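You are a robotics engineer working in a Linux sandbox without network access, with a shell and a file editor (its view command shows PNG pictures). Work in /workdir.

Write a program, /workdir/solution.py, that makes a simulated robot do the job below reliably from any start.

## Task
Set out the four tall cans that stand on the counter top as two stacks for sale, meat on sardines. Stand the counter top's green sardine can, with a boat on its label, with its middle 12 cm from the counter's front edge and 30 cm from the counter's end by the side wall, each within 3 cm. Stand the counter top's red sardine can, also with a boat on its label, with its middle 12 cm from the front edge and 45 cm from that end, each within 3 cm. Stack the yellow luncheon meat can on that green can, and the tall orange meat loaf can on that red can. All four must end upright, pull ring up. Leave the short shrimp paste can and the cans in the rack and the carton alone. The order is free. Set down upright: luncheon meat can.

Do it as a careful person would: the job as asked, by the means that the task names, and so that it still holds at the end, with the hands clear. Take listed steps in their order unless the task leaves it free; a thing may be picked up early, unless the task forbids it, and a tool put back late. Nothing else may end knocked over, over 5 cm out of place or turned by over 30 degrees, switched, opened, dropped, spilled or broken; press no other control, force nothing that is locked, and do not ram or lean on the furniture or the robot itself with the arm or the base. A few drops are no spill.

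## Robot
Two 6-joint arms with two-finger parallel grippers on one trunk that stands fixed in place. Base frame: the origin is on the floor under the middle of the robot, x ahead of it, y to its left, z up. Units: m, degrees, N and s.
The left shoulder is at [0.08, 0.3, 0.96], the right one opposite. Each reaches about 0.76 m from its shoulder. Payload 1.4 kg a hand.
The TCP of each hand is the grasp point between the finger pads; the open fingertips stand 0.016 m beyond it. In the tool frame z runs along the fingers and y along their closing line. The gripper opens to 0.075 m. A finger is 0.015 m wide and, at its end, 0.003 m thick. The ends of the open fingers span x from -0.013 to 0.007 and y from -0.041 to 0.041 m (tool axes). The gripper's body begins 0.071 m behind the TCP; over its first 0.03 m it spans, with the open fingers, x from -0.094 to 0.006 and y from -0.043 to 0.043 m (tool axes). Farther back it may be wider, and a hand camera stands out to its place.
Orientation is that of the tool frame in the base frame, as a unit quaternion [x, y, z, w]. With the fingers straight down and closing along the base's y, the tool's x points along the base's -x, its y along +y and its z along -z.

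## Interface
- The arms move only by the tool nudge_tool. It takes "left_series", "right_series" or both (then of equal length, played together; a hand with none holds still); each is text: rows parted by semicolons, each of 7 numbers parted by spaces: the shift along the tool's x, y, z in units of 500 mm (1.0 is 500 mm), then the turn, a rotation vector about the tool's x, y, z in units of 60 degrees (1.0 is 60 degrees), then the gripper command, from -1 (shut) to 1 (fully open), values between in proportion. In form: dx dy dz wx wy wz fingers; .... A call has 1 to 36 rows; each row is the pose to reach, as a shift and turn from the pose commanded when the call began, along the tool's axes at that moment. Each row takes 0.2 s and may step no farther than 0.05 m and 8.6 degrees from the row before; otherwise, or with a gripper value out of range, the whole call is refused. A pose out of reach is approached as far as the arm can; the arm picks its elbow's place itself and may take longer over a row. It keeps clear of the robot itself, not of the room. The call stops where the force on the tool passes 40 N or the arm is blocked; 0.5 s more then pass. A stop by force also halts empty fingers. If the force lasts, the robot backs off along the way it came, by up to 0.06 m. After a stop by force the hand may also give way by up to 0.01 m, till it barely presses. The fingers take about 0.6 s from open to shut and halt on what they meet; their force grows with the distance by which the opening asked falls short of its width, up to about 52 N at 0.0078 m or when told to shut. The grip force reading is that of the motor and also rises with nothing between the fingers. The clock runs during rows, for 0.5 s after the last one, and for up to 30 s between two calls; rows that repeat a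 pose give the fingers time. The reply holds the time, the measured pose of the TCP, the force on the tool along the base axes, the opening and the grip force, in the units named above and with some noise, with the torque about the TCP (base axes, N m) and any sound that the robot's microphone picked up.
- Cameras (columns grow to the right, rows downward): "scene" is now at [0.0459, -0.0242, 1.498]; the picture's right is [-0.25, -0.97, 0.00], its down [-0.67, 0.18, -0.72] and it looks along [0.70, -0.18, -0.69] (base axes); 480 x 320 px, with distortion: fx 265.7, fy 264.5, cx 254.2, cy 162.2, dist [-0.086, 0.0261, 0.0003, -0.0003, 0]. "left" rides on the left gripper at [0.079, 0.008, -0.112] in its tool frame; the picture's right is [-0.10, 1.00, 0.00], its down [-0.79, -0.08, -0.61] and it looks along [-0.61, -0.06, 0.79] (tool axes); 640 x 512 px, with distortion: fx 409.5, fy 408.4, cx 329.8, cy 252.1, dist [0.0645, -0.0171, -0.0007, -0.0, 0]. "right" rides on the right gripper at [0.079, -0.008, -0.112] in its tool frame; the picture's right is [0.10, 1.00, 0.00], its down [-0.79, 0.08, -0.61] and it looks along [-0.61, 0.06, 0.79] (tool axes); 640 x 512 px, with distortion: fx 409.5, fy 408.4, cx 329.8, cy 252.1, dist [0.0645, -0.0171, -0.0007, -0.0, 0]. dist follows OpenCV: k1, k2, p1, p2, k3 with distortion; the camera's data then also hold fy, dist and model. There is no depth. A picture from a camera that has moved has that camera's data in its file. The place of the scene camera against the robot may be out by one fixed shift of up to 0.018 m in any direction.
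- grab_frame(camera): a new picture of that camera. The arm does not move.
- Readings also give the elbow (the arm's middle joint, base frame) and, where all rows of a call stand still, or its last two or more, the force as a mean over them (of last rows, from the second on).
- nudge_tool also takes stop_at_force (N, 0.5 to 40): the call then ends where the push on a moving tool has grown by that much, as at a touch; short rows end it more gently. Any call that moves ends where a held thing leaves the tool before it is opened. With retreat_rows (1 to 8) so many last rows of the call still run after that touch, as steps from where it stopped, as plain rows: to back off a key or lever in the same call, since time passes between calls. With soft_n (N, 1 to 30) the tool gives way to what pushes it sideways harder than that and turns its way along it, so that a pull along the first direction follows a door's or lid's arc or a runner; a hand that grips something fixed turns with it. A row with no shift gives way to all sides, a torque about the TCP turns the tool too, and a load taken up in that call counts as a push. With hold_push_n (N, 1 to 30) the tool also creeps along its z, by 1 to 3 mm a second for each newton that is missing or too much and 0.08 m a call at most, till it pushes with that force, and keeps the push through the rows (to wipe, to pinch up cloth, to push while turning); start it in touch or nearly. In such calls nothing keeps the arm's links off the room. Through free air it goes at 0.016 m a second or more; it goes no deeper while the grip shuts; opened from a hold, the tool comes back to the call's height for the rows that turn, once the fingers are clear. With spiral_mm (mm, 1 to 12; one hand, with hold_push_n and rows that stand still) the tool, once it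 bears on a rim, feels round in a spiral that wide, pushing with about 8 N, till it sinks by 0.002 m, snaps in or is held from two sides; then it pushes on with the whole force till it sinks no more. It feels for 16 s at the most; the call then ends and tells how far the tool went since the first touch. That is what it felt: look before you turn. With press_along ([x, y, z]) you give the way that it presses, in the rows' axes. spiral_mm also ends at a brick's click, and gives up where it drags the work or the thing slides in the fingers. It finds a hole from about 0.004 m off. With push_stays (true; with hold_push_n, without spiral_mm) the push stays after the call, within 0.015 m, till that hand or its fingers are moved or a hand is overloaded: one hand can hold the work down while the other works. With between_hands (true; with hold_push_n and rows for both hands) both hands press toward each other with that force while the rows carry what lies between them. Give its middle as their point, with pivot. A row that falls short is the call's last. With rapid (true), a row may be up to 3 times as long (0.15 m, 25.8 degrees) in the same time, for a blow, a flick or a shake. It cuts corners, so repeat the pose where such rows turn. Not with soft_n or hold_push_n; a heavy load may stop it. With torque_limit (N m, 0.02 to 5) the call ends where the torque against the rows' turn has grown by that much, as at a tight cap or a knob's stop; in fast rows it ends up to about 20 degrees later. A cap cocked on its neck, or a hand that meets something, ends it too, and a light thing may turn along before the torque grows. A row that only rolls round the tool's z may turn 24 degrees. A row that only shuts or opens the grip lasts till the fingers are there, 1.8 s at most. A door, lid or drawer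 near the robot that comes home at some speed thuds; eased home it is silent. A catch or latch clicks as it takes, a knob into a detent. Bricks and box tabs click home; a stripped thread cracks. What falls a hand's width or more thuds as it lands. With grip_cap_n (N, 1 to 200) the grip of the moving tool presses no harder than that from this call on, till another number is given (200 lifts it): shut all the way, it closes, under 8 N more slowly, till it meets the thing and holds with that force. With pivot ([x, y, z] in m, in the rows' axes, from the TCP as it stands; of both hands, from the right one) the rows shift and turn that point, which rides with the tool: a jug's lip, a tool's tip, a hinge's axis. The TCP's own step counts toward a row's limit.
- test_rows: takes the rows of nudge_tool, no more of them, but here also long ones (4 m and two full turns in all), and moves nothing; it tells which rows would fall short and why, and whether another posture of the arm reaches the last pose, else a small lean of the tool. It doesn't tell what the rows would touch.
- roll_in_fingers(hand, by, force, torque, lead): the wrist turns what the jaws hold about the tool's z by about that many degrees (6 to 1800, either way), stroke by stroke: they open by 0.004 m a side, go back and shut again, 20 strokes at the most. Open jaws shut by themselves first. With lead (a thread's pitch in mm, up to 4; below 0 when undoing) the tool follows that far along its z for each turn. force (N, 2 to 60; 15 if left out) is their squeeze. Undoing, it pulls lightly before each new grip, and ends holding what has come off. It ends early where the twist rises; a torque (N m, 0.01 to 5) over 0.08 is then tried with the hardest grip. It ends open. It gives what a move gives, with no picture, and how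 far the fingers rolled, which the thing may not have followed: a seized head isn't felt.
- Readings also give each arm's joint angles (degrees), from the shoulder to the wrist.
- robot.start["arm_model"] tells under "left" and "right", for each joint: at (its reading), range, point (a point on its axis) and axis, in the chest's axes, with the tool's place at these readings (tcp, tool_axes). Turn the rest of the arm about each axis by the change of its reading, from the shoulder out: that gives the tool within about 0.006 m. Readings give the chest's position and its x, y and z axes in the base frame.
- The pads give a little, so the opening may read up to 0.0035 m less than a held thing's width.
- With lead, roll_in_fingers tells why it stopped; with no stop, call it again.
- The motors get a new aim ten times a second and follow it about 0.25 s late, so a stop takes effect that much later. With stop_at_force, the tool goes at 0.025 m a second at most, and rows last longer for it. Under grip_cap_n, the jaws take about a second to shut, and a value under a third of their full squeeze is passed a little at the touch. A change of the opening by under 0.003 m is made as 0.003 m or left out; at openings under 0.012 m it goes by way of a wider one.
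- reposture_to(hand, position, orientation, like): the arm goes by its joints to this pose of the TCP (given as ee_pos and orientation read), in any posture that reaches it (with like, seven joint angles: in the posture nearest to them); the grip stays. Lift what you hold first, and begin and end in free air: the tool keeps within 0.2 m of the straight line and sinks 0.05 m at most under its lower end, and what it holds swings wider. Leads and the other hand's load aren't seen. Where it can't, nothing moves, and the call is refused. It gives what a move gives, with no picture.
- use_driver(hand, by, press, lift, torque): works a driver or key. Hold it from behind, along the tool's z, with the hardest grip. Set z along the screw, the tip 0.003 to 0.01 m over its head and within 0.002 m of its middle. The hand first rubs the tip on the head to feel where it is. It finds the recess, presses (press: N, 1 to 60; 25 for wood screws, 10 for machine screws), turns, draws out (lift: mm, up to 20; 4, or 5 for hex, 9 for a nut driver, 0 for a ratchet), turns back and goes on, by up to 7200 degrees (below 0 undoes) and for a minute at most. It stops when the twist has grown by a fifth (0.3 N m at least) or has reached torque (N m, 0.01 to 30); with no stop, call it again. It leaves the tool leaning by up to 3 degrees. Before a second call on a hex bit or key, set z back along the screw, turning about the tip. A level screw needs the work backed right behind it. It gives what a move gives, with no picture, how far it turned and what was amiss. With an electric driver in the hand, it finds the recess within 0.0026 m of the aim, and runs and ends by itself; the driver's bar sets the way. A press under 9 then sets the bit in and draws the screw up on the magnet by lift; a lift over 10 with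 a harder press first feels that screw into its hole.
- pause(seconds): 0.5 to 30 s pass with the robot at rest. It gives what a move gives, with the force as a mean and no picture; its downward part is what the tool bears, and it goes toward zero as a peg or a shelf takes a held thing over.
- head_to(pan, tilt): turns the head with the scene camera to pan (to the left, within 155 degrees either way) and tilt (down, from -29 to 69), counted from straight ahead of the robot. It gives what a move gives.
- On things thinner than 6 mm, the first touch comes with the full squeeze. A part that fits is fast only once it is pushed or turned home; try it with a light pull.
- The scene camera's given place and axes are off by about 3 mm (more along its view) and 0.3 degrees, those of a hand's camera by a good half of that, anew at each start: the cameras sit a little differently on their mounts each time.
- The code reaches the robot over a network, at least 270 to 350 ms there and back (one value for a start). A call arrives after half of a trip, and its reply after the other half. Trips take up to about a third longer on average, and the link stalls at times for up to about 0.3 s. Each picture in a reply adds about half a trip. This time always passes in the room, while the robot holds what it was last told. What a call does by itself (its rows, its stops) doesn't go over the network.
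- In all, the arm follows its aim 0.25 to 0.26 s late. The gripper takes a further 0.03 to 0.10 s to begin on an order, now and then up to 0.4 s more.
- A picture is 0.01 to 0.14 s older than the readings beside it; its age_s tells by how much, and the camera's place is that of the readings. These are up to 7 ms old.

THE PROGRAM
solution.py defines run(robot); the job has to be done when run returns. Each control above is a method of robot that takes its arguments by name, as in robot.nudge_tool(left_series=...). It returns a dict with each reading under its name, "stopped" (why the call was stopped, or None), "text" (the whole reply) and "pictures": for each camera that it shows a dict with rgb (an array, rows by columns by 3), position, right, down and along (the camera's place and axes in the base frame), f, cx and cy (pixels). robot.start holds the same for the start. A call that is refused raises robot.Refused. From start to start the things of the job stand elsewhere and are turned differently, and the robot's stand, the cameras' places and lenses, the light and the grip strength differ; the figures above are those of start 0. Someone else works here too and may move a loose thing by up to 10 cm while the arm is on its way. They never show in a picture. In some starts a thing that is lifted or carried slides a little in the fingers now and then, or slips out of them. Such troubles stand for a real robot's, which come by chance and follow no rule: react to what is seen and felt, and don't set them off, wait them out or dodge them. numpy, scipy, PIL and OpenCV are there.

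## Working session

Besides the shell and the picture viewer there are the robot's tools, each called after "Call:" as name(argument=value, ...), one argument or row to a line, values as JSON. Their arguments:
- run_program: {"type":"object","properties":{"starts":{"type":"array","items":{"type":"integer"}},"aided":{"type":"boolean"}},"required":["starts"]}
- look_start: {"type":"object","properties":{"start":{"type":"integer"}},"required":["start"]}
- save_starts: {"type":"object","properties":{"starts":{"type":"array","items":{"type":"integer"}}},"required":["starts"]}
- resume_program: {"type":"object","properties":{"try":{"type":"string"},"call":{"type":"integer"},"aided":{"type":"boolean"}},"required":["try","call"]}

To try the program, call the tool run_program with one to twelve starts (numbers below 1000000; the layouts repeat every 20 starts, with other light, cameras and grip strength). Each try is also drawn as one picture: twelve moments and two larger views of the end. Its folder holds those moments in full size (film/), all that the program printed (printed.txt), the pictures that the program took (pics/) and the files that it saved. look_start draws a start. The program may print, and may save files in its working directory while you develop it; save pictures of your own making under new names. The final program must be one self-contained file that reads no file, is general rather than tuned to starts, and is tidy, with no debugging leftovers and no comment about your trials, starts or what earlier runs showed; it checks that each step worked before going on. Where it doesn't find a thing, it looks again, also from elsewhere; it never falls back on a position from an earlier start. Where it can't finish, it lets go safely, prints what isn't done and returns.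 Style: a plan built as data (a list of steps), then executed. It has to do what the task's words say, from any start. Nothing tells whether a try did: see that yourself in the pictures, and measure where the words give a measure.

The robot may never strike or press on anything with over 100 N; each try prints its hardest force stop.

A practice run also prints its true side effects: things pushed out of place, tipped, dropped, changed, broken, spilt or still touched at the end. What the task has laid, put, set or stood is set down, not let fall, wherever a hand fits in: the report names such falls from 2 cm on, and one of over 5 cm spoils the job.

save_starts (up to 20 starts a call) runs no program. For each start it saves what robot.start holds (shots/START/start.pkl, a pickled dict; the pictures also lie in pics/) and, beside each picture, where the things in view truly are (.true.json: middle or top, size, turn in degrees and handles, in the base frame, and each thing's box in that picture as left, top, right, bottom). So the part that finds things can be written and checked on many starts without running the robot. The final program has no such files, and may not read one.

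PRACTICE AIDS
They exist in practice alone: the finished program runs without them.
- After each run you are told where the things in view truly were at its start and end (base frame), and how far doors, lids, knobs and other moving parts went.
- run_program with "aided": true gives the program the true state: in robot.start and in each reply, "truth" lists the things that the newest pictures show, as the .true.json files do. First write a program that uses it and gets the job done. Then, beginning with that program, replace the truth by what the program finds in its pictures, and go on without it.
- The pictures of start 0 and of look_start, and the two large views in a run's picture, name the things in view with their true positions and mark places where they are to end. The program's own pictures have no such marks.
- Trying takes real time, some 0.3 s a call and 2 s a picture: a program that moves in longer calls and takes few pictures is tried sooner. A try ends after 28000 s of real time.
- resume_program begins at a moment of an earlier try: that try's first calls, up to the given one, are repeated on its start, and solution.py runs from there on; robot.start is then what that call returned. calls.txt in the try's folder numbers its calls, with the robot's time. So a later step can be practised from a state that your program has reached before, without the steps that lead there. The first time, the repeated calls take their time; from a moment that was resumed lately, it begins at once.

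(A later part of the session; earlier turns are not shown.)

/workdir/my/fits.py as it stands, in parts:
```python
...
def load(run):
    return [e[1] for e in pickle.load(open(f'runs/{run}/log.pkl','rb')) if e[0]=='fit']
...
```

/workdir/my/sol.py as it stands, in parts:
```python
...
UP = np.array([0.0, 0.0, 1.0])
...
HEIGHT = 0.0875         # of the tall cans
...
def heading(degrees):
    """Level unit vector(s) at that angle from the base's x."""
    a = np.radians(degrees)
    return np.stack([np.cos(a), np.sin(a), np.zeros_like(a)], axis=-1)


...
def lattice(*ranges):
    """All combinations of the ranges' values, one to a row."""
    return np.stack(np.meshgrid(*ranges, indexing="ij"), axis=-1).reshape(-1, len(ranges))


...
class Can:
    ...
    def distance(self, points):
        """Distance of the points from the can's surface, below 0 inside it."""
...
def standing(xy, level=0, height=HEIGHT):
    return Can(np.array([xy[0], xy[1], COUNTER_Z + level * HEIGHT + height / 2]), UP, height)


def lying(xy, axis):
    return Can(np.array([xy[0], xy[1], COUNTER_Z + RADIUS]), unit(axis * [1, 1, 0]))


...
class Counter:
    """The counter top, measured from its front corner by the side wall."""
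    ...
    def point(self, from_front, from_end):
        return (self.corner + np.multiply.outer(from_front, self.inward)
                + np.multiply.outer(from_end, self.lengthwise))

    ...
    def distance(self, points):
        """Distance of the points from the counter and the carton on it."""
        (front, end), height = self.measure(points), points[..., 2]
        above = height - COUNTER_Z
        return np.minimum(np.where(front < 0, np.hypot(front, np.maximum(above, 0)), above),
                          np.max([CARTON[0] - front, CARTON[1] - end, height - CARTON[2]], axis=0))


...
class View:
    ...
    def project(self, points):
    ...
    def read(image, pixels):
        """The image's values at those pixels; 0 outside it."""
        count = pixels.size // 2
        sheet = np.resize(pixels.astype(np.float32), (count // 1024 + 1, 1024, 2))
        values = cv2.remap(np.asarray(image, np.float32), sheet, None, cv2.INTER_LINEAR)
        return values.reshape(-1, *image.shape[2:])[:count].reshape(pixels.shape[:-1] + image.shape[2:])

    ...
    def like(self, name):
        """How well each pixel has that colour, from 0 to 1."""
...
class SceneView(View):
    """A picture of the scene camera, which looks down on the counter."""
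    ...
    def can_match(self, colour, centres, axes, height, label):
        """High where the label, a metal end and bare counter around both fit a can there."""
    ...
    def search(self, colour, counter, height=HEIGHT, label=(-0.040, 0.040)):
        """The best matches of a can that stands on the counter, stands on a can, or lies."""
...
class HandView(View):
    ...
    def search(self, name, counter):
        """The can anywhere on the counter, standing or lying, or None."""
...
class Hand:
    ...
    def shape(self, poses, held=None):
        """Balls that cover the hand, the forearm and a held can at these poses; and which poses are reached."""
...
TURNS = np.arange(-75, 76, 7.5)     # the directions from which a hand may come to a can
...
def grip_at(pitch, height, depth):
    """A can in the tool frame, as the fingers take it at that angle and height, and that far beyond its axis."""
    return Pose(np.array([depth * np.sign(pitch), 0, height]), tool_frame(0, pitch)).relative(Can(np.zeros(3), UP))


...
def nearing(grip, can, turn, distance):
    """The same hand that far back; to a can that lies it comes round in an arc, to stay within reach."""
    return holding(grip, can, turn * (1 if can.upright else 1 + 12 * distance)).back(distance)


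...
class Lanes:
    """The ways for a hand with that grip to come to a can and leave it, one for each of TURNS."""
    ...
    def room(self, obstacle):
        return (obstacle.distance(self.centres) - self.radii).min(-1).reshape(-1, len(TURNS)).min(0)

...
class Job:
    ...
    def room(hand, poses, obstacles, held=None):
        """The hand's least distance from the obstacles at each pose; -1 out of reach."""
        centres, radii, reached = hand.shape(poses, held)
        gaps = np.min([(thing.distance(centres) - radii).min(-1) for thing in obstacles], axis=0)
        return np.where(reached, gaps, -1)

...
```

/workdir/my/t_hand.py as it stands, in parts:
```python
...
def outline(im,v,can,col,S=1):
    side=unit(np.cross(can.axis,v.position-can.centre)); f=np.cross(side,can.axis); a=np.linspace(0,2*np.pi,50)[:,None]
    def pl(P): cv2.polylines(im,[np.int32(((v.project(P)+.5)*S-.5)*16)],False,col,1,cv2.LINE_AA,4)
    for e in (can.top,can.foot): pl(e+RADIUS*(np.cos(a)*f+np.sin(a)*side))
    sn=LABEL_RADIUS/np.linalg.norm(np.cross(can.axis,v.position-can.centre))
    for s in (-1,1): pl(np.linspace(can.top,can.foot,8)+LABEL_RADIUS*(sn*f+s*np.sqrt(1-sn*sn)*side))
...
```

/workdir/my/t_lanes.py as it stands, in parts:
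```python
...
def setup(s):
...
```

View /workdir/my/a.png

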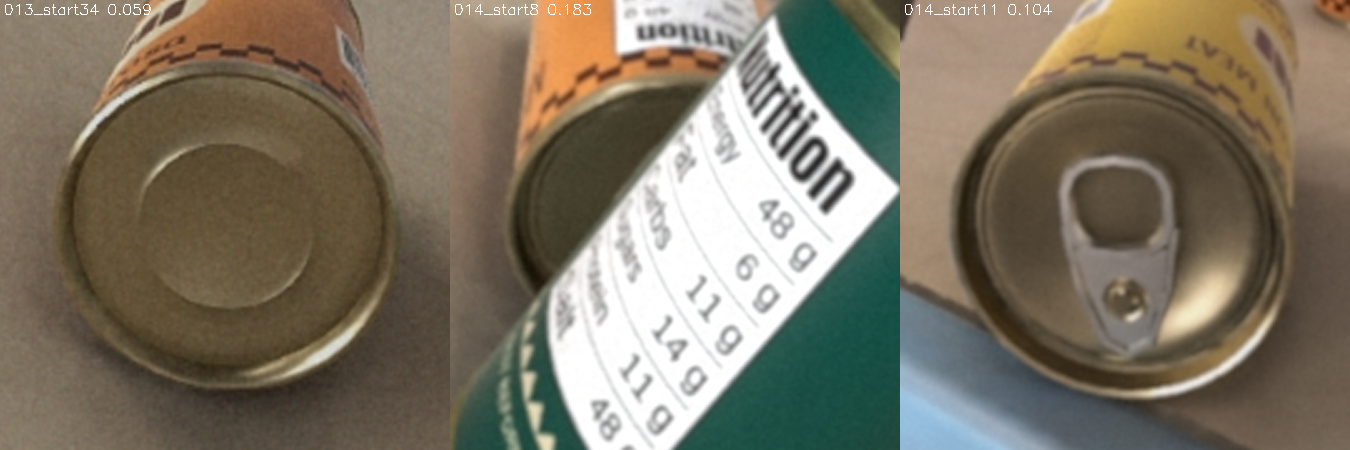

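```bash
cd /workdir; awk '/DROP/{f=1} f' runs/014_start3/trace.txt | grep -v " move " | cut -c1-210 | head -40; echo; awk '/DROP/{f=1} f' runs/014_start8/trace.txt | cut -c1-210 | grep -v "NF$" | head -150
```

```text
170s DROP orange
FINGERS -1 orange [511.0, 55.0, 947.0] 90 -> [511.0, 55.0, 947.0] 90 op 0.0 twist [-1.8, -1.1, 2.4]
FINGERS 1 orange [511.0, 55.0, 947.0] 90 -> [511.0, 55.0, 947.0] 90 op 0.075 twist [-1.8, -1.1, 2.4]
GLANCE 0.0 unseen {'orange'} {'yellow': ([236.6, 319.6], 963), 'red': ([122.6, 441.9], 963), 'green': ([128.4, 308.3], 963)}
GLANCE 0.0 unseen {'orange'} {}
  fit orange NONE d [4.7, 1.7, -5.9] tilt [-53.2, 21.2] q 0.50 0.05 vs true [118.7, 88.9, -5.9] 90
  fit orange NONE d [4.4, -7.7, -1.4] tilt [-44.7, 35.8] q 0.47 0.04 vs true [118.5, 95.4, -1.4] 90
  fit orange NONE d [7.7, -4.5, -7.3] tilt [57.2, -0.9] q 0.43 0.03 vs true [153.5, 50.4, -7.3] 90
  fit orange OK d [16.6, 9.6, -3.6] tilt [10.7, -6.8] q 0.67 0.26 vs true [-21.6, 65.5, 100.7] 90
TAKE orange left az -30.0 pitch 55
  fit orange NONE d [-55.4, -21.9, -42.3] tilt [-0.1, 2.3] q 0.31 0.19 vs true [-58.8, 55.8, 62.0] 90
GLANCE 0.0 unseen {'orange'} {'yellow': ([236.6, 320.0], 963), 'red': ([122.6, 441.5], 963), 'green': ([128.0, 308.3], 963)}
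GLANCE 0.0 unseen {'orange'} {}
  fit orange NONE d [9.0, -4.3, -4.5] tilt [-53.3, 21.1] q 0.46 0.04 vs true [115.0, 90.8, -4.5] 90
  fit orange NONE d [2.5, -9.4, -3.7] tilt [-44.3, 36.3] q 0.43 0.04 vs true [116.6, 93.7, -3.7] 90
  fit orange NONE d [6.2, -4.1, -6.4] tilt [57.3, -0.7] q 0.41 0.04 vs true [152.0, 50.8, -6.4] 90
  fit orange OK d [11.6, 3.0, -1.5] tilt [9.6, -5.8] q 0.67 0.25 vs true [-26.6, 58.8, 102.7] 90
TAKE orange left az -45.0 pitch 55
  fit orange NONE d [-18.5, -8.2, -35.4] tilt [1.4, -0.0] q 0.17 0.18 vs true [-45.1, 50.6, 68.9] 90
GLANCE 0.0 unseen {'orange'} {'yellow': ([236.3, 320.0], 963), 'red': ([122.2, 441.5], 963), 'green': ([128.4, 308.3], 963)}
GLANCE 0.0 unseen {'orange'} {}
  fit orange NONE d [9.0, -6.3, -4.3] tilt [-54.2, 18.5] q 0.53 0.02 vs true [122.9, 80.8, -4.3] 90
  fit orange NONE d [-1.9, -4.1, -4.3] tilt [-44.2, 36.5] q 0.50 0.03 vs true [128.1, 90.9, -4.3] 90
  fit orange NONE d [3.3, 0.3, -9.2] tilt [57.2, -2.2] q 0.46 0.04 vs true [149.1, 55.2, -9.2] 90
  fit orange OK d [11.5, 0.4, -1.0] tilt [10.8, -6.9] q 0.65 0.27 vs true [-26.7, 56.3, 103.3] 90
TAKE orange left az -15.0 pitch 55
  fit orange NONE d [-23.4, -12.8, -39.4] tilt [-0.2, -4.8] q 0.42 0.17 vs true [-50.1, 43.5, 64.9] 90
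GLANCE 0.0 unseen {'orange'} {'yellow': ([236.3, 320.0], 963), 'red': ([122.6, 441.9], 963), 'green': ([128.4, 308.3], 963)}
GLANCE 0.0 unseen {'orange'} {}
  fit orange NONE d [3.1, -2.2, -5.0] tilt [-54.1, 18.9] q 0.49 0.04 vs true [117.0, 84.9, -5.0] 90
  fit orange NONE d [-1.8, -5.6, -5.4] tilt [-44.6, 35.9] q 0.50 0.03 vs true [128.2, 89.5, -5.4] 90
  fit orange NONE d [5.4, -0.1, -13.7] tilt [57.1, -4.8] q 0.45 0.05 vs true [151.2, 54.8, -13.7] 90
  fit orange OK d [13.2, 8.5, -2.3] tilt [6.0, -5.3] q 0.64 0.22 vs true [-25.0, 64.4, 102.0] 90
TAKE orange left az 0.0 pitch 55
  fit orange NONE d [-37.8, -17.6, -33.3] tilt [-1.6, -2.7] q 0.40 0.19 vs true [-62.8, 46.8, 71.0] 90
GLANCE 0.0 unseen {'orange'} {'yellow': ([236.3, 320.0], 963), 'red': ([122.6, 441.9], 963), 'green': ([128.4, 308.3], 963)}
GLANCE 0.0 unseen {'orange'} {}
  fit orange NONE d [9.5, -0.5, -7.2] tilt [-53.1, 21.6] q 0.52 0.04 vs true [123.4, 86.6, -7.2] 90
  fit orange NONE d [5.8, -7.6, -6.0] tilt [-45.1, 35.3] q 0.50 0.04 vs true [127.8, 87.4, -6.0] 90
  fit orange NONE d [3.8, -3.1, -3.5] tilt [57.3, -1.5] q 0.46 0.04 vs true [149.6, 51.8, -3.5] 90

187s DROP orange
190s left move [0.0, 0.0, 90.0] err [-2.7, 0.7, -13.3] [-0.2, 1.5, 0.5] shift [-0.1, 10.7, -10.1] op 0.0522 
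192s left move [20.0, -1.4, 0.0] err [-11.8, 1.8, 10.9] [-1.2, -3.2, 0.3] shift [-0.1, 10.7, -10.1] op 0.0522 
193s    TRUE moved red [464.0, 80.0, 964.0] -> [459.0, 81.0, 964.0] 0
FINGERS -1 orange [514.0, -5.0, 947.0] 90 -> [524.0, -23.0, 947.0] 90 op 0.0 twist [0.4, 2.2, -0.5]
TROUBLE move the meat loaf can the meat loaf can is not in the fingers
FINGERS 1 orange [524.0, -23.0, 947.0] 90 -> [524.0, -23.0, 947.0] 90 op 0.075 twist [0.4, 2.2, -0.5]
201s left move [-38.6, 92.8, 47.4] err [-2.1, -0.1, 4.5] [-0.4, -1.1, 0.2] shift [-0.1, 10.7, -10.1] op 0.075 
205s left move [-164.8, 160.9, -5.4] err [-1.7, -1.7, -1.4] [-0.4, -0.6, -0.0] shift [-0.1, 10.7, -10.1] op 0.075 
GLANCE 0.0 unseen set() {'yellow': ([239.6, 308.3], 963), 'red': ([121.1, 449.5], 963), 'green': ([123.5, 303.3], 963), 'orange': ([183.1, 346.6], 947)}
TAKE yellow left az -75.0 pitch 62
216s left move [233.6, -247.0, -82.5] err [0.0, 1.2, 3.4] [0.2, -0.4, 0.4] shift [-0.1, 10.7, -10.1] op 0.075 
  fit yellow OK d [0.3, -0.7, -0.7] tilt [0.6, -0.1] q 0.85 0.23 vs true [-6.5, 5.9, -0.9] 0
220s left move [13.2, -47.5, -21.4] err [-0.6, -0.2, -0.3] [-0.0, 0.3, -0.1] shift [-1.0, 11.3, -9.4] op 0.075 
  fit yellow OK d [-0.9, 0.2, 1.5] tilt [0.6, -0.6] q 0.85 0.23 vs true [-7.8, 6.8, 1.2] 0
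223s left move [9.8, -36.2, -12.1] err [1.2, 0.7, 1.6] [0.1, -0.5, -0.0] shift [-0.4, 11.0, -10.9] op 0.075 
  fit yellow OK d [-0.7, -0.1, -0.4] tilt [0.5, -1.4] q 0.68 0.23 vs true [-7.6, 6.5, -0.6] 0
226s left move [5.5, -28.3, -12.3] err [0.1, 0.1, 0.0] [0.2, -0.1, -0.4] shift [0.3, 11.0, -10.5] op 0.075 
  fit yellow OK d [-0.5, 0.9, 0.7] tilt [0.3, -1.2] q 0.61 0.27 vs true [-7.4, 7.5, 0.4] 0
230s left move [9.1, -35.9, -13.2] err [0.2, 0.2, 3.0] [-0.0, -0.3, 0.1] shift [0.8, 10.2, -11.2] op 0.075 
FINGERS -1 yellow [577.0, -58.0, 964.0] 0 -> [576.0, -58.0, 964.0] 0 op 0.0524 twist [-0.1, 2.2, 0.1]
  fit yellow OK d [-1.9, 0.1, 1.0] tilt [-0.4, -0.8] q 0.68 0.28 vs true [-6.8, 7.0, 0.8] 0
239s left move [0.0, 0.0, 24.0] err [0.1, 0.0, 3.4] [-0.7, -0.4, 0.3] shift [1.7, 9.9, -12.1] op 0.0524 
PUT yellow [100.0, 210.0] [0. 0. 1.] None
  fit yellow OK d [-1.2, -0.6, 0.4] tilt [-0.6, 0.1] q 0.69 0.30 vs true [-6.2, 7.2, 0.5] 1
246s left move [-137.7, -94.1, -3.8] err [0.3, 0.1, -2.3] [-0.1, 0.4, -0.1] shift [1.7, 9.9, -12.1] op 0.0524 
  fit yellow OK d [-1.9, -1.2, -0.2] tilt [-0.4, -0.3] q 0.86 0.34 vs true [-7.6, 1.9, -1.7] 5
FINGERS 1 yellow [440.0, -156.0, 966.0] 5 -> [445.0, -155.0, 964.0] 0 op 0.075 twist [-0.1, 1.6, 0.1]
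264s left move [-105.3, 14.7, 32.3] err [-0.5, -0.8, -4.4] [0.8, 0.5, 0.2] shift [1.7, 9.9, -12.1] op 0.075 
268s left move [-34.8, 482.7, 105.4] err [1.8, 0.9, -2.2] [-0.3, 0.4, -0.2] shift [1.7, 9.9, -12.1] op 0.075 
GLANCE 0.0 unseen set() {'red': ([120.8, 449.1], 963), 'green': ([123.5, 303.3], 963), 'orange': ([183.1, 346.6], 947), 'yellow': ([104.4, 212.1], 963)}
TAKE orange right az 7.5 pitch 122
281s right move [145.4, 235.5, -57.5] err [-2.9, -0.4, 0.8] [-0.0, 0.2, 0.1] shift [-10.4, 8.2, 4.6] op 0.075 
  fit orange OK d [-1.7, 0.5, 1.5] tilt [49.5, 28.8] q 0.64 0.26 vs true [-12.2, 10.1, 1.5] 90
284s right move [20.1, 35.4, -32.4] err [0.3, 1.2, -2.1] [-0.1, 0.2, 0.2] shift [-8.3, 6.8, 2.7] op 0.075 
  fit orange OK d [2.8, -0.2, 0.1] tilt [50.3, 27.2] q 0.47 0.24 vs true [-7.7, 9.4, 0.1] 90
287s right move [19.7, 21.9, -26.3] err [-0.2, -0.1, 0.8] [0.4, 0.0, -0.1] shift [-11.1, 6.9, 2.6] op 0.075 
  fit orange NONE d [-0.2, -0.5, -1.4] tilt [51.4, 25.3] q 0.11 0.22 vs true [-10.8, 9.2, -1.4] 90
TROUBLE move the meat loaf can the right hand's camera does not see the meat loaf can
292s right move [-48.2, -49.1, 87.2] err [47.5, 18.7, 22.8] [5.7, -13.8, -0.3] shift [-11.1, 6.9, 2.6] op 0.075 
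TROUBLE park the right hand the right hand fell short of its aim
295s right move [-178.6, -262.7, 3.8] err [0.0, 0.0, 0.8] [-0.4, 0.1, -0.1] shift [-11.1, 6.9, 2.6] op 0.075 
GLANCE 0.0 unseen set() {'red': ([120.8, 449.1], 963), 'green': ([123.5, 303.3], 963), 'yellow': ([104.4, 212.1], 963), 'orange': ([182.8, 346.2], 947)}
TAKE orange right az 7.5 pitch 122
308s right move [141.9, 234.7, -55.4] err [-2.2, -0.4, 1.0] [-0.2, 0.5, 0.2] shift [-10.4, 8.2, 4.6] op 0.075 
  fit orange OK d [-0.2, 2.4, 1.5] tilt [49.4, 29.0] q 0.68 0.26 vs true [-11.2, 11.7, 1.5] 90
311s right move [20.9, 37.2, -32.5] err [1.6, 1.1, 0.4] [0.4, -0.3, 0.0] shift [-9.8, 5.0, 2.7] op 0.075 
  fit orange OK d [1.2, -0.3, -0.3] tilt [50.7, 26.4] q 0.42 0.24 vs true [-9.7, 9.0, -0.3] 90
314s right move [16.9, 21.8, -29.3] err [0.6, 0.2, -2.7] [-0.2, 0.1, -0.1] shift [-11.1, 5.4, 3.0] op 0.075 
  fit orange NONE d [0.8, -0.7, -0.1] tilt [50.7, 26.6] q 0.08 0.21 vs true [-10.1, 8.6, -0.1] 90
TROUBLE move the meat loaf can the right hand's camera does not see the meat loaf can
318s right move [-48.0, -48.2, 87.8] err [44.9, 18.3, 20.4] [5.6, -12.9, -0.2] shift [-11.1, 5.4, 3.0] op 0.075 
TROUBLE park the right hand the right hand fell short of its aim
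322s right move [-176.6, -263.2, 9.1] err [-0.4, 0.7, -0.3] [-0.1, -0.1, -0.1] shift [-11.1, 5.4, 3.0] op 0.075 
GLANCE 0.0 unseen set() {'red': ([120.8, 449.1], 963), 'green': ([123.5, 303.3], 963), 'yellow': ([104.4, 212.1], 963), 'orange': ([183.1, 346.6], 947)}
TAKE orange right az 7.5 pitch 122
336s right move [142.7, 232.9, -53.9] err [-1.4, -0.0, -0.0] [-0.2, 0.2, 0.2] shift [-10.4, 8.2, 4.6] op 0.075 
  fit orange OK d [2.2, 7.1, -0.2] tilt [50.3, 27.3] q 0.71 0.24 vs true [-8.3, 16.7, -0.2] 90
339s right move [22.8, 40.8, -33.6] err [2.7, 0.4, -1.2] [-0.0, -0.1, 0.1] shift [-12.6, 0.9, 4.7] op 0.075 
  fit orange OK d [2.3, -0.8, -0.5] tilt [51.0, 25.9] q 0.49 0.23 vs true [-8.2, 8.8, -0.5] 90
342s right move [17.0, 21.9, -27.9] err [-0.1, -1.0, 1.4] [0.2, -0.1, -0.1] shift [-15.0, 2.0, 5.4] op 0.075 
  fit orange NONE d [0.9, -2.5, -1.3] tilt [51.4, 25.4] q 0.11 0.22 vs true [-9.6, 7.1, -1.3] 90
TROUBLE move the meat loaf can the right hand's camera does not see the meat loaf can
347s right move [-48.3, -48.8, 87.3] err [46.0, 19.7, 15.2] [5.5, -13.1, -0.1] shift [-15.0, 2.0, 5.4] op 0.075 
TROUBLE park the right hand the right hand fell short of its aim
350s right move [-177.1, -263.2, 10.6] err [0.6, 1.1, 1.8] [0.2, -0.2, 0.0] shift [-15.0, 2.0, 5.4] op 0.075 
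GLANCE 0.0 unseen set() {'red': ([120.8, 449.1], 963), 'green': ([123.5, 303.3], 963), 'yellow': ([104.4, 212.1], 963), 'orange': ([183.1, 346.6], 947)}
TAKE orange right az 7.5 pitch 122
364s right move [137.8, 229.1, -53.6] err [-1.5, -0.4, 0.3] [-0.3, 0.3, -0.2] shift [-10.4, 8.2, 4.6] op 0.075 
  fit orange OK d [1.7, 7.0, 0.1] tilt [50.3, 27.4] q 0.72 0.23 vs true [-8.9, 16.6, 0.1] 90
367s right move [22.3, 41.2, -33.5] err [1.2, 1.1, -3.6] [-0.2, 0.2, 0.0] shift [-12.0, 1.0, 4.3] op 0.075 
  fit orange OK d [3.5, -2.6, -1.3] tilt [50.3, 27.4] q 0.42 0.25 vs true [-7.0, 7.1, -1.3] 90
371s right move [19.5, 19.8, -26.2] err [0.8, -0.3, 2.0] [0.3, -0.4, -0.0] shift [-15.4, 3.4, 5.6] op 0.075 
  fit orange NONE d [0.2, -1.6, -1.2] tilt [51.2, 25.7] q 0.11 0.22 vs true [-10.3, 8.0, -1.2] 90
TROUBLE move the meat loaf can the right hand's camera does not see the meat loaf can
375s right move [-48.7, -49.1, 86.9] err [47.3, 19.4, 11.6] [5.3, -12.3, 0.1] shift [-15.4, 3.4, 5.6] op 0.075 
TROUBLE park the right hand the right hand fell short of its aim
378s right move [-178.9, -263.3, 14.1] err [-0.7, 0.1, 1.6] [-0.2, -0.2, -0.2] shift [-15.4, 3.4, 5.6] op 0.075 
GLANCE 0.0 unseen set() {'red': ([120.8, 449.1], 963), 'green': ([123.5, 303.3], 963), 'yellow': ([105.1, 212.1], 963), 'orange': ([183.1, 346.6], 947)}
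TAKE red right az 30.0 pitch 55
392s right move [25.1, 354.0, -76.4] err [0.5, 1.2, 1.8] [0.3, 0.0, 0.2] shift [-10.4, 8.2, 4.6] op 0.075 
  fit red OK d [-1.2, -1.7, -0.9] tilt [1.7, -1.3] q 0.87 0.35 vs true [-9.6, 6.2, -1.1] 0
396s right move [38.1, 18.2, -25.6] err [-0.4, -0.8, -0.1] [-0.1, 0.2, -0.3] shift [-10.0, 11.3, 5.4] op 0.075 
  fit red OK d [2.0, -1.9, 1.3] tilt [1.8, 0.4] q 0.83 0.37 vs true [-6.5, 5.9, 1.0] 0
399s right move [33.7, 16.6, -16.9] err [0.4, 1.0, 2.3] [0.7, -0.2, -0.0] shift [-12.2, 13.5, 4.1] op 0.075 
  fit red OK d [1.3, 0.7, 0.7] tilt [2.0, 0.6] q 0.85 0.39 vs true [-7.2, 8.5, 0.5] 0
402s right move [24.4, 12.9, -15.4] err [-0.6, -0.6, -0.4] [-0.2, 0.3, 0.0] shift [-13.6, 13.1, 3.4] op 0.075 
  fit red OK d [0.3, 0.0, 0.7] tilt [1.2, 0.5] q 0.85 0.40 vs true [-8.1, 7.9, 0.5] 0
406s right move [32.1, 18.6, -17.2] err [-0.3, -0.1, -0.7] [-0.2, -0.2, 0.3] shift [-14.0, 13.1, 2.6] op 0.075 
FINGERS -1 red [459.0, 81.0, 964.0] 0 -> [460.0, 81.0, 964.0] 0 op 0.0525 twist [0.6, -0.4, -0.8]
  fit red OK d [1.1, 0.6, 0.5] tilt [0.9, 0.6] q 0.89 0.41 vs true [-8.5, 8.7, 0.3] 0
414s right move [0.0, 0.0, 24.0] err [0.4, 0.0, -5.0] [-0.3, 0.4, 0.2] shift [-15.0, 12.3, 2.1] op 0.0525 
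PUT red [190.0, 130.0] [0. 0. 1.] None
  fit red OK d [0.0, -0.4, -0.3] tilt [0.9, 0.6] q 0.90 0.42 vs true [-9.0, 6.5, 1.5] 1
423s right move [70.3, -318.5, 5.4] err [-0.9, -0.0, 4.4] [0.4, -0.8, -0.1] shift [-15.0, 12.3, 2.1] op 0.0525 
  fit red OK d [0.1, -0.5, 0.0] tilt [-0.7, -0.7] q 0.90 0.41 vs true [-11.5, 11.0, -2.9] 1
FINGERS 1 red [536.0, -241.0, 964.0] 1 -> [537.0, -240.0, 964.0] 0 op 0.0746 twist [0.6, -1.3, -0.8]
442s right move [-89.2, -50.6, 42.7] err [-1.4, 0.3, -4.9] [0.0, 0.8, -0.0] shift [-15.0, 12.3, 2.1] op 0.0746 
445s right move [-141.9, -61.9, 109.6] err [-1.2, 1.1, 3.4] [-0.3, -0.4, -0.2] shift [-15.0, 12.3, 2.1] op 0.0746 
GLANCE 0.0 unseen set() {'green': ([123.5, 303.3], 963), 'yellow': ([104.4, 212.1], 963), 'orange': ([186.6, 345.9], 947), 'red': ([197.2, 125.3], 963)}
TAKE orange left az -22.5 pitch 122
459s left move [66.1, -305.8, -119.9] err [-0.0, 0.5, 0.4] [-0.1, -0.0, 0.1] shift [1.7, 9.9, -12.1] op 0.075 
  fit orange OK d [-1.4, -15.0, 3.6] tilt [49.9, 28.2] q 0.67 0.31 vs true [-8.4, -6.1, 3.6] 90
463s left move [50.0, -39.1, 5.6] err [-0.2, -0.0, 0.0] [0.3, -0.2, 0.1] shift [3.1, 24.9, -15.7] op 0.075 
  fit orange OK d [0.5, 1.1, -3.6] tilt [50.4, 27.3] q 0.63 0.31 vs true [-6.5, 10.0, -3.6] 90
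466s left move [39.4, -13.5, -14.4] err [0.2, 0.6, 2.4] [-0.3, -0.4, 0.2] shift [2.5, 23.8, -12.1] op 0.075 
  fit orange OK d [-1.7, 3.2, 0.2] tilt [50.3, 27.3] q 0.57 0.31 vs true [-8.7, 12.1, 0.2] 90
466s RING 0.187 near
TROUBLE move the meat loaf can its pull ring is at the other end
470s left move [0.0, 0.0, 110.0] err [0.6, 0.3, 0.5] [0.0, -0.2, -0.2] shift [4.3, 20.6, -12.2] op 0.075 
474s left move [-160.2, 345.0, 15.1] err [-1.0, -1.1, 1.4] [0.2, -0.0, -0.2] shift [4.3, 20.6, -12.2] op 0.075 
GLANCE 0.0 unseen set() {'green': ([123.9, 302.5], 963), 'yellow': ([104.4, 212.1], 963), 'orange': ([183.3, 346.6], 947), 'red': ([197.2, 125.0], 963)}
TAKE orange left az 22.5 pitch -58
489s left move [71.1, -282.9, -121.0] err [0.6, 0.3, -2.3] [0.1, 0.5, 0.3] shift [1.7, 9.9, -12.1] op 0.075 
  fit orange OK d [-2.4, -13.7, 5.8] tilt [-51.3, -25.5] q 0.70 0.31 vs true [-12.8, -4.0, 5.8] 90
493s left move [46.8, -40.6, 9.9] err [0.7, -0.1, 0.2] [-0.3, 0.2, -0.1] shift [4.2, 23.5, -17.4] op 0.075 
  fit orange OK d [-1.2, -1.5, -3.2] tilt [-51.2, -25.7] q 0.61 0.28 vs true [-11.6, 8.2, -3.2] 90
496s left move [35.7, -18.1, -14.4] err [-0.0, 0.1, 0.9] [-0.2, -0.0, 0.0] shift [5.5, 24.8, -13.9] op 0.075 
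  fit orange OK d [1.1, 1.5, -0.5] tilt [-50.7, -26.7] q 0.62 0.27 vs true [-9.3, 11.2, -0.5] 90
499s    TRUE moved green [462.0, -64.0, 964.0] -> [477.0, -67.0, 969.0] 14
499s    TRUE moved orange [524.0, -23.0, 947.0] -> [532.0, -21.0, 947.0] 90
499s left move [27.2, -6.9, -15.9] err [4.0, -5.4, 15.8] [-2.0, -2.3, -0.2] shift [4.5, 23.0, -13.1] op 0.075 
500s left move [-4.0, 5.4, -15.8] err [5.7, -3.9, 14.5] [-2.0, -2.4, 0.1] shift [4.5, 23.0, -13.1] op 0.075 
502s    TRUE moved green [477.0, -66.0, 969.0] -> [434.0, -98.0, 947.0] 90
502s    TRUE moved orange [532.0, -21.0, 947.0] -> [538.0, -15.0, 947.0] 90
502s left move [25.6, -0.5, -39.9] err [-7.2, 2.6, -6.3] [-0.5, 0.3, 0.2] shift [4.5, 23.0, -13.1] op 0.075 
TROUBLE move the meat loaf can the left hand stopped: stopped in row 5 (left hand): the force on the tool passed its limit at 40 N (the readings are from after the stop); the commanded pose is now the measured 
505s left move [0.0, 0.0, 110.0] err [0.1, 1.2, -1.3] [0.1, 0.0, 0.1] shift [4.5, 23.0, -13.1] op 0.075 
509s left move [-205.5, 347.5, 65.1] err [-0.0, -0.7, 5.1] [0.4, -0.6, 0.1] shift [4.5, 23.0, -13.1] op 0.075 
GLANCE 0.0 unseen set() {'green': ([93.8, 268.1], 947), 'yellow': ([104.4, 212.2], 963), 'orange': ([198.1, 353.1], 947), 'red': ([197.2, 125.0], 963)}
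TAKE orange left az 15.0 pitch -58
540s left move [95.0, -316.2, -85.4] err [-2.0, 0.6, -3.4] [0.1, 0.4, 0.0] shift [1.7, 9.9, -12.1] op 0.075 
  fit orange OK d [7.8, -15.3, -6.7] tilt [-47.8, -31.5] q 0.67 0.30 vs true [-1.8, -7.0, -6.7] 90
GLANCE 0.008 unseen set() {'orange': ([353.5, 393.1], 947)}
TROUBLE move the meat loaf can the meat loaf can has moved
546s left move [-90.2, 329.4, 82.7] err [-1.0, -1.0, -0.1] [-0.2, 0.2, -0.1] shift [1.7, 9.9, -12.1] op 0.075 
GLANCE 0.0 unseen set() {'green': ([93.4, 268.1], 947), 'yellow': ([104.4, 212.2], 963), 'orange': ([198.9, 353.1], 947), 'red': ([197.2, 125.0], 963)}
TAKE yellow right az 67.5 pitch 62
569s right move [79.8, 54.4, -89.7] err [0.6, -1.4, -0.4] [-0.2, 0.2, -0.0] shift [-15.0, 12.3, 2.1] op 0.0746 
  fit yellow OK d [-2.7, 9.9, 7.9] tilt [-0.2, -0.7] q 0.85 0.34 vs true [-12.4, 16.9, 7.6] 0
572s right move [14.9, 55.1, -9.0] err [2.1, -0.4, -0.4] [-0.3, -0.3, 0.1] shift [-12.4, 2.4, -5.7] op 0.0746 
  fit yellow OK d [-0.2, 1.2, -3.1] tilt [0.9, -1.4] q 0.89 0.36 vs true [-9.9, 8.1, -3.4] 0
575s right move [13.3, 36.2, -16.6] err [0.3, -0.8, 1.0] [-0.1, -0.1, 0.0] shift [-13.2, 1.6, -2.6] op 0.0746 
  fit yellow OK d [0.1, -1.0, -2.5] tilt [0.3, -2.0] q 0.87 0.38 vs true [-9.5, 6.0, -2.8] 0
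579s right move [11.3, 25.9, -13.9] err [-0.4, 1.3, 1.4] [0.1, -0.2, 0.3] shift [-14.0, 2.8, -0.1] op 0.0746 
  fit yellow OK d [-0.5, -1.9, -1.9] tilt [-0.8, 0.0] q 0.85 0.38 vs true [-10.1, 5.0, -2.1] 0
582s right move [-0.4, -3.0, -3.3] err [0.2, -0.4, -3.2] [0.0, 0.4, -0.1] shift [-13.1, 4.6, 1.9] op 0.0746 
584s right move [14.3, 35.4, -10.6] err [0.1, -0.7, 0.9] [0.1, 0.0, 0.0] shift [-13.1, 4.6, 1.9] op 0.0746 
FINGERS -1 yellow [445.0, -155.0, 964.0] 0 -> [445.0, -155.0, 964.0] 0 op 0.052 twist [1.4, -1.3, -1.8]
  fit yellow OK d [-0.0, -2.0, -0.9] tilt [-0.3, -0.7] q 0.86 0.39 vs true [-9.2, 4.7, -1.2] 0
```

View /workdir/runs/014_start3/film.png

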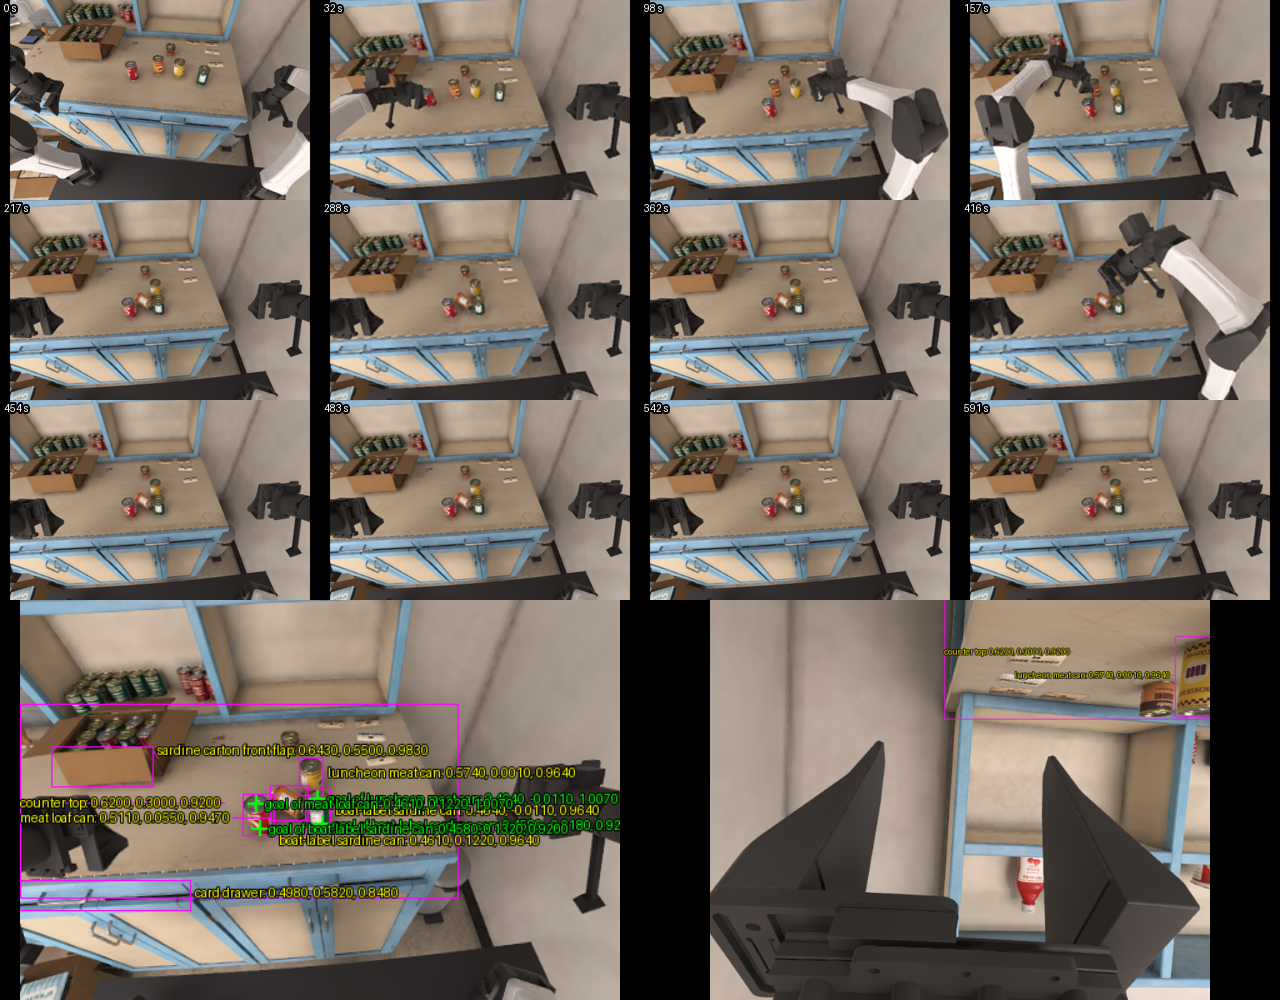

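```bash
cd /workdir; cat > my/t_ly.py <<'EOF'
import sys,glob,pickle; sys.path.insert(0,'my')
from sol import *
for run in sys.argv[1:]:
    L=[e[1] for e in pickle.load(open(f'runs/{run}/log.pkl','rb')) if e[0]=='scene']
    done=[]
    for f in L:
        if f['least']: continue
        for n,t in f['tilt'].items():
            if 60<t<120 and not any(n==m and np.linalg.norm(p-f['true'][n])<0.005 for m,p in done):
                done.append((n,f['true'][n])); v=SceneView(f['picture']); c=Counter(*f['counter'])
                r=v.search(v.like(n),c)
                print(run,int(f['t']),n,[(int(1000*np.linalg.norm(k.centre-f['true'][n])),round(float(q),2)) for k,q in r])
EOF
python3 my/t_ly.py 014_start3 014_start8 014_start11 013_start34 010_start34; cat my/t_lanes.py | head -20; cat my/t_gl.py
```

```text
014_start3 186 orange [(45, 0.85), (125, 0.69), (35, 0.87)]
014_start8 204 orange [(36, 0.75), (125, 0.75), (14, 1.03)]
014_start8 509 green [(23, 0.74), (114, 0.74), (11, 0.98)]
014_start8 509 orange [(36, 0.82), (128, 0.68), (12, 1.2)]
014_start11 232 yellow [(47, 0.87), (107, 0.9), (13, 1.09)]
014_start11 396 yellow [(21, 0.82), (115, 0.83), (11, 1.14)]
013_start34 274 orange [(39, 0.69), (126, 0.71), (7, 1.06)]
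013_start34 340 orange [(43, 0.71), (123, 0.72), (9, 1.09)]
013_start34 563 orange [(39, 0.84), (119, 0.73), (10, 1.1)]
013_start34 636 orange [(42, 0.75), (122, 0.72), (10, 1.19)]
010_start34 267 orange [(38, 0.68), (126, 0.73), (6, 1.05)]
import sys,time,json; sys.path.insert(0,'my')
from sol import *
import sol
from t_scene import names
import pickle
np.set_printoptions(linewidth=200,suppress=True,precision=1)
def setup(s):
    class R: start=pickle.load(open(f'shots/{s}/start.pkl','rb'))
    T=json.load(open(f'shots/{s}/pics/000_scene.true.json'))['things']
    fl=[t for t in T if 'front flap' in t['name']]; ct=[t for t in T if t['name']=='counter top']
    c=np.array(ct[0]['top'][:2]) if ct else np.array(fl[0]['centre'][:2])-[0.023,0.25]
    J=Job(R); J.counter=Counter(np.r_[c-[0.282,0.618],0.92],np.array([1.,0,0]),np.array([0,1.,0]))
    for h in J.hands:
        p=J.park_pose(h); h.readings[h.side+'_ee_pos']=p.tcp; h.readings[h.side+'_orientation']=Rotation.from_matrix(p.tool).as_quat()
    J.cans={k:standing(t['centre']) for k,t in names(T).items()}; J.cans['short']=standing(J.counter.point(0.40,0.38),height=SHORT_HEIGHT)
    return J
if __name__=='__main__':
  for sink,tl in ((0,0),(0,100),(0.09,80),(0.17,60),(0.26,30),(0.3,0)):
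    def back(self,d):
        return Pose(self.tcp-d*(self.tool[...,2]-sink*self.tool[...,0]),self.tool@Rotation.from_rotvec([0,tl*d,0],degrees=True).as_matrix())
import sys,pickle; sys.path.insert(0,'my')
from sol import *
from t_hand import outline
L=[e[1] for e in pickle.load(open(f'runs/{sys.argv[1]}/log.pkl','rb')) if e[0]=='scene']
ims=[]
for i in map(int,sys.argv[3:]):
    e=L[i]; v=SceneView(e['picture']); C=Counter(*e['counter'])
    im=cv2.resize(e['picture']['rgb'][:,:,::-1],None,fx=3,fy=3,interpolation=cv2.INTER_CUBIC)
    for can,q in v.search(v.like(sys.argv[2]),C):
        print(i,np.round(np.array(C.measure(can.centre))*1000),can.centre[2],round(q,2)); outline(im,v,can,(255,0,255),3)
    ims.append(im[200:700,600:1400])
cv2.imwrite('my/a.png',np.hstack(ims))
```

```bash
cd /workdir; cat > /tmp/t.py <<'EOF'
import sys,pickle; sys.path.insert(0,'my')
from sol import *
from t_hand import outline
from t_lanes import setup
L=[e[1] for e in pickle.load(open(f'runs/014_start3/log.pkl','rb')) if e[0]=='scene' and e[1]['t']>185]
e=L[0]; v=SceneView(e['picture']); C=Counter(*e['counter'])
S=8
im=cv2.resize(e['picture']['rgb'][:,:,::-1],None,fx=S,fy=S,interpolation=cv2.INTER_CUBIC)
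can,q=v.search(v.like('orange'),C)[2]; outline(im,v,can,(255,0,255),S)
c=(v.project(e['true']['orange'])*S).astype(int); sl=np.s_[c[1]-230:c[1]+230,c[0]-230:c[0]+230]
m=np.dstack([v.bare,v.white,v.like('orange')]); m=cv2.resize((m*255).astype(np.uint8),None,fx=S,fy=S)
cv2.imwrite('my/a.png',np.hstack([im[sl],m[sl]]))
J=setup(8); h=J.hands[0]
o=lying(np.array([.524,-.023]),-np.array([.88,.47,0])); g=standing([.462,-.064])
grip=grip_at(-58,0,-0.006); l=Lanes(h,grip,o)
print(np.c_[TURNS,l.room(g)*1000,l.room(J.counter)*1000,l.effort])
for d in (0,0.02,0.04,0.055,0.07,0.11):
    p=nearing(grip,o,np.array([22.5]),d); ce,r,_=h.shape(p); print(d,((g.distance(ce)-r)[0]*1000).round(), p.tcp)
EOF
python3 /tmp/t.py
```

```text
[[ -75.   -19.7 -266.1   20. ]
 [ -67.5  -12.2 -294.5   20. ]
 [ -60.    -9.1 -306.5   20. ]
 [ -52.5   -5.  -276.1   20. ]
 [ -45.     7.9 -207.8   20. ]
 [ -37.5    6.5 -111.3   20. ]
 [ -30.     3.3  -29.6   20. ]
 [ -22.5    0.1    4.9   20. ]
 [ -15.     2.7    9.3   20. ]
 [  -7.5    5.7   13.8   20. ]
 [   0.     6.3   18.4   20. ]
 [   7.5    2.6   13.8   20. ]
 [  15.     0.2    9.3    0.2]
 [  22.5    3.2    4.9    0.3]
 [  30.     9.7  -29.6   20. ]
 [  37.5   12.5 -106.6   20. ]
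 [  45.    15.2 -170.9   20. ]
 [  52.5   17.2 -276.1   20. ]
 [  60.    20.2 -306.5   20. ]
 [  67.5   24.1 -294.5   20. ]
 [  75.    27.9 -266.1   20. ]]
0 [ 55.  48.  51.  50.  69.  86.  50.  36.  24.  15.  43.  66.   8.  27.  59.  69.  37.  64.  23.  10.  19. 312. 257. 207. 163. 131.  74.] [[ 0.5 -0.   1. ]]
0.02 [ 46.  43.  50.  53.  70.  87.  35.  21.  12.  15.  41.  67.  19.  34.  64.  74.  50.  80.  42.  33.  37. 346. 290. 236. 188. 148.  88.] [[ 0.5 -0.   1. ]]
0.04 [ 41.  42.  54.  60.  74.  92.  20.   8.  15.  27.  45.  71.  32.  47.  72.  83.  65.  97.  63.  56.  58. 379. 321. 265. 213. 166. 103.] [[ 0.5 -0.   1. ]]
0.055 [ 40.  44.  60.  68.  80.  98.  10.   5.  23.  36.  51.  76.  44.  59.  80.  91.  78. 111.  79.  73.  74. 402. 344. 286. 231. 180. 115.] [[ 0.5 -0.   1. ]]
0.07 [ 42.  50.  68.  78.  87. 106.   3.  11.  31.  45.  59.  83.  57.  72.  88. 100.  91. 126.  95.  91.  92. 425. 365. 306. 249. 195. 128.] [[ 0.5 -0.   1. ]]
0.11 [ 60.  74.  97. 111. 115. 131.  23.  39.  62.  79.  86. 108.  96. 111. 118. 130. 129. 166. 141. 138. 139. 480. 419. 357. 296. 235. 165.] [[0.4 0.  1. ]]
```

View /workdir/my/a.png

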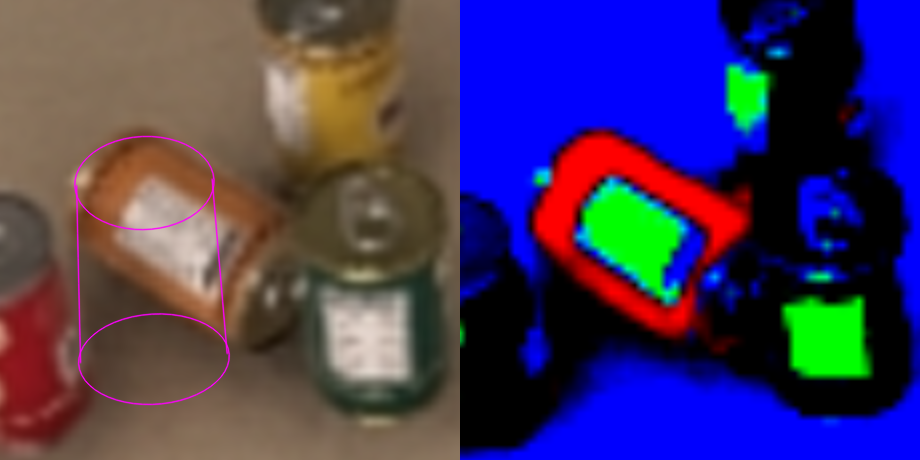

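```bash
cd /workdir; cat > /tmp/t.py <<'EOF'
import sys,pickle,time; sys.path.insert(0,'my')
from sol import *
L=[e[1] for e in pickle.load(open(f'runs/014_start3/log.pkl','rb')) if e[0]=='scene' and e[1]['t']>185]
e=L[0]; v=SceneView(e['picture']); C=Counter(*e['counter']); col=v.like('orange')
t=e['true']['orange']
P=lattice(t[0]+np.arange(-.02,.02,.002),t[1]+np.arange(-.02,.02,.002),np.arange(0,180,5))
q=v.can_match(col,np.c_[P[:,:2],np.full(len(P),.947)],heading(P[:,2]),HEIGHT,(-.04,.04)); i=np.argmax(q); print(P[i],q[i],t)
amount = cv2.GaussianBlur(col, (0, 0), 4) * cv2.GaussianBlur(v.bare, (0, 0), 12)
spots = C.point(*lattice(np.arange(0, 0.53, 0.008), np.arange(0, 0.80, 0.008)).T)
a=v.read(amount,v.project(spots*[1,1,0]+.947*UP)); print((a>v.read(amount,v.project(np.r_[P[i,:2],.947][None]))).sum())
t0=time.time(); v.search(col,C); print(time.time()-t0)
EOF
python3 /tmp/t.py; cat my/t_scene.py | head -60
```

```text
[ 0.509  0.069 45.   ] 0.9723360563260516 [0.511 0.055 0.947]
532
0.11366558074951172
import sys,glob,time; sys.path.insert(0,'my')
from sol import *
import pickle,json
np.set_printoptions(precision=1,suppress=True,linewidth=180)
def names(T):
    b=sorted([t for t in T if t['name'].startswith('boat')],key=lambda t:t['centre'][1]); o={}
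    if len(b)==2: o['green'],o['red']=b
    for t in T:
        if t['name'].startswith('lunch'): o['yellow']=t
        if t['name'].startswith('meat'): o['orange']=t
    return o
if __name__=='__main__':
  for s in range(20):
    st=pickle.load(open(f'shots/{s}/start.pkl','rb')); T=json.load(open(f'shots/{s}/pics/000_scene.true.json'))['things']
    fl=[t for t in T if 'front flap' in t['name']]; ct=[t for t in T if t['name']=='counter top']
    c=np.array(ct[0]['top'][:2]) if ct else np.array(fl[0]['centre'][:2])-[0.023,0.25]
    t0=time.time(); v=SceneView(st['pictures']['scene']); C=v.find_counter()
    if C is None: print(s,'no counter'); continue
    o='%2d %s %.1f '%(s,(C.corner[:2]-c+[0.282,0.618])*1000,np.degrees(C.inward[1]))
    for k,t in names(T).items():
        r=v.search(v.like(k),C)
        o+='|%s %3.0f %3.0f q %.2f %.2f %.2f'%(k[0],*((r[0][0].centre-t['centre']-np.r_[C.corner[:2]-c+[0.282,0.618],0])[:2]*1000),*[x[1] for x in r])
    print(o,'%.1fs'%(time.time()-t0))
```

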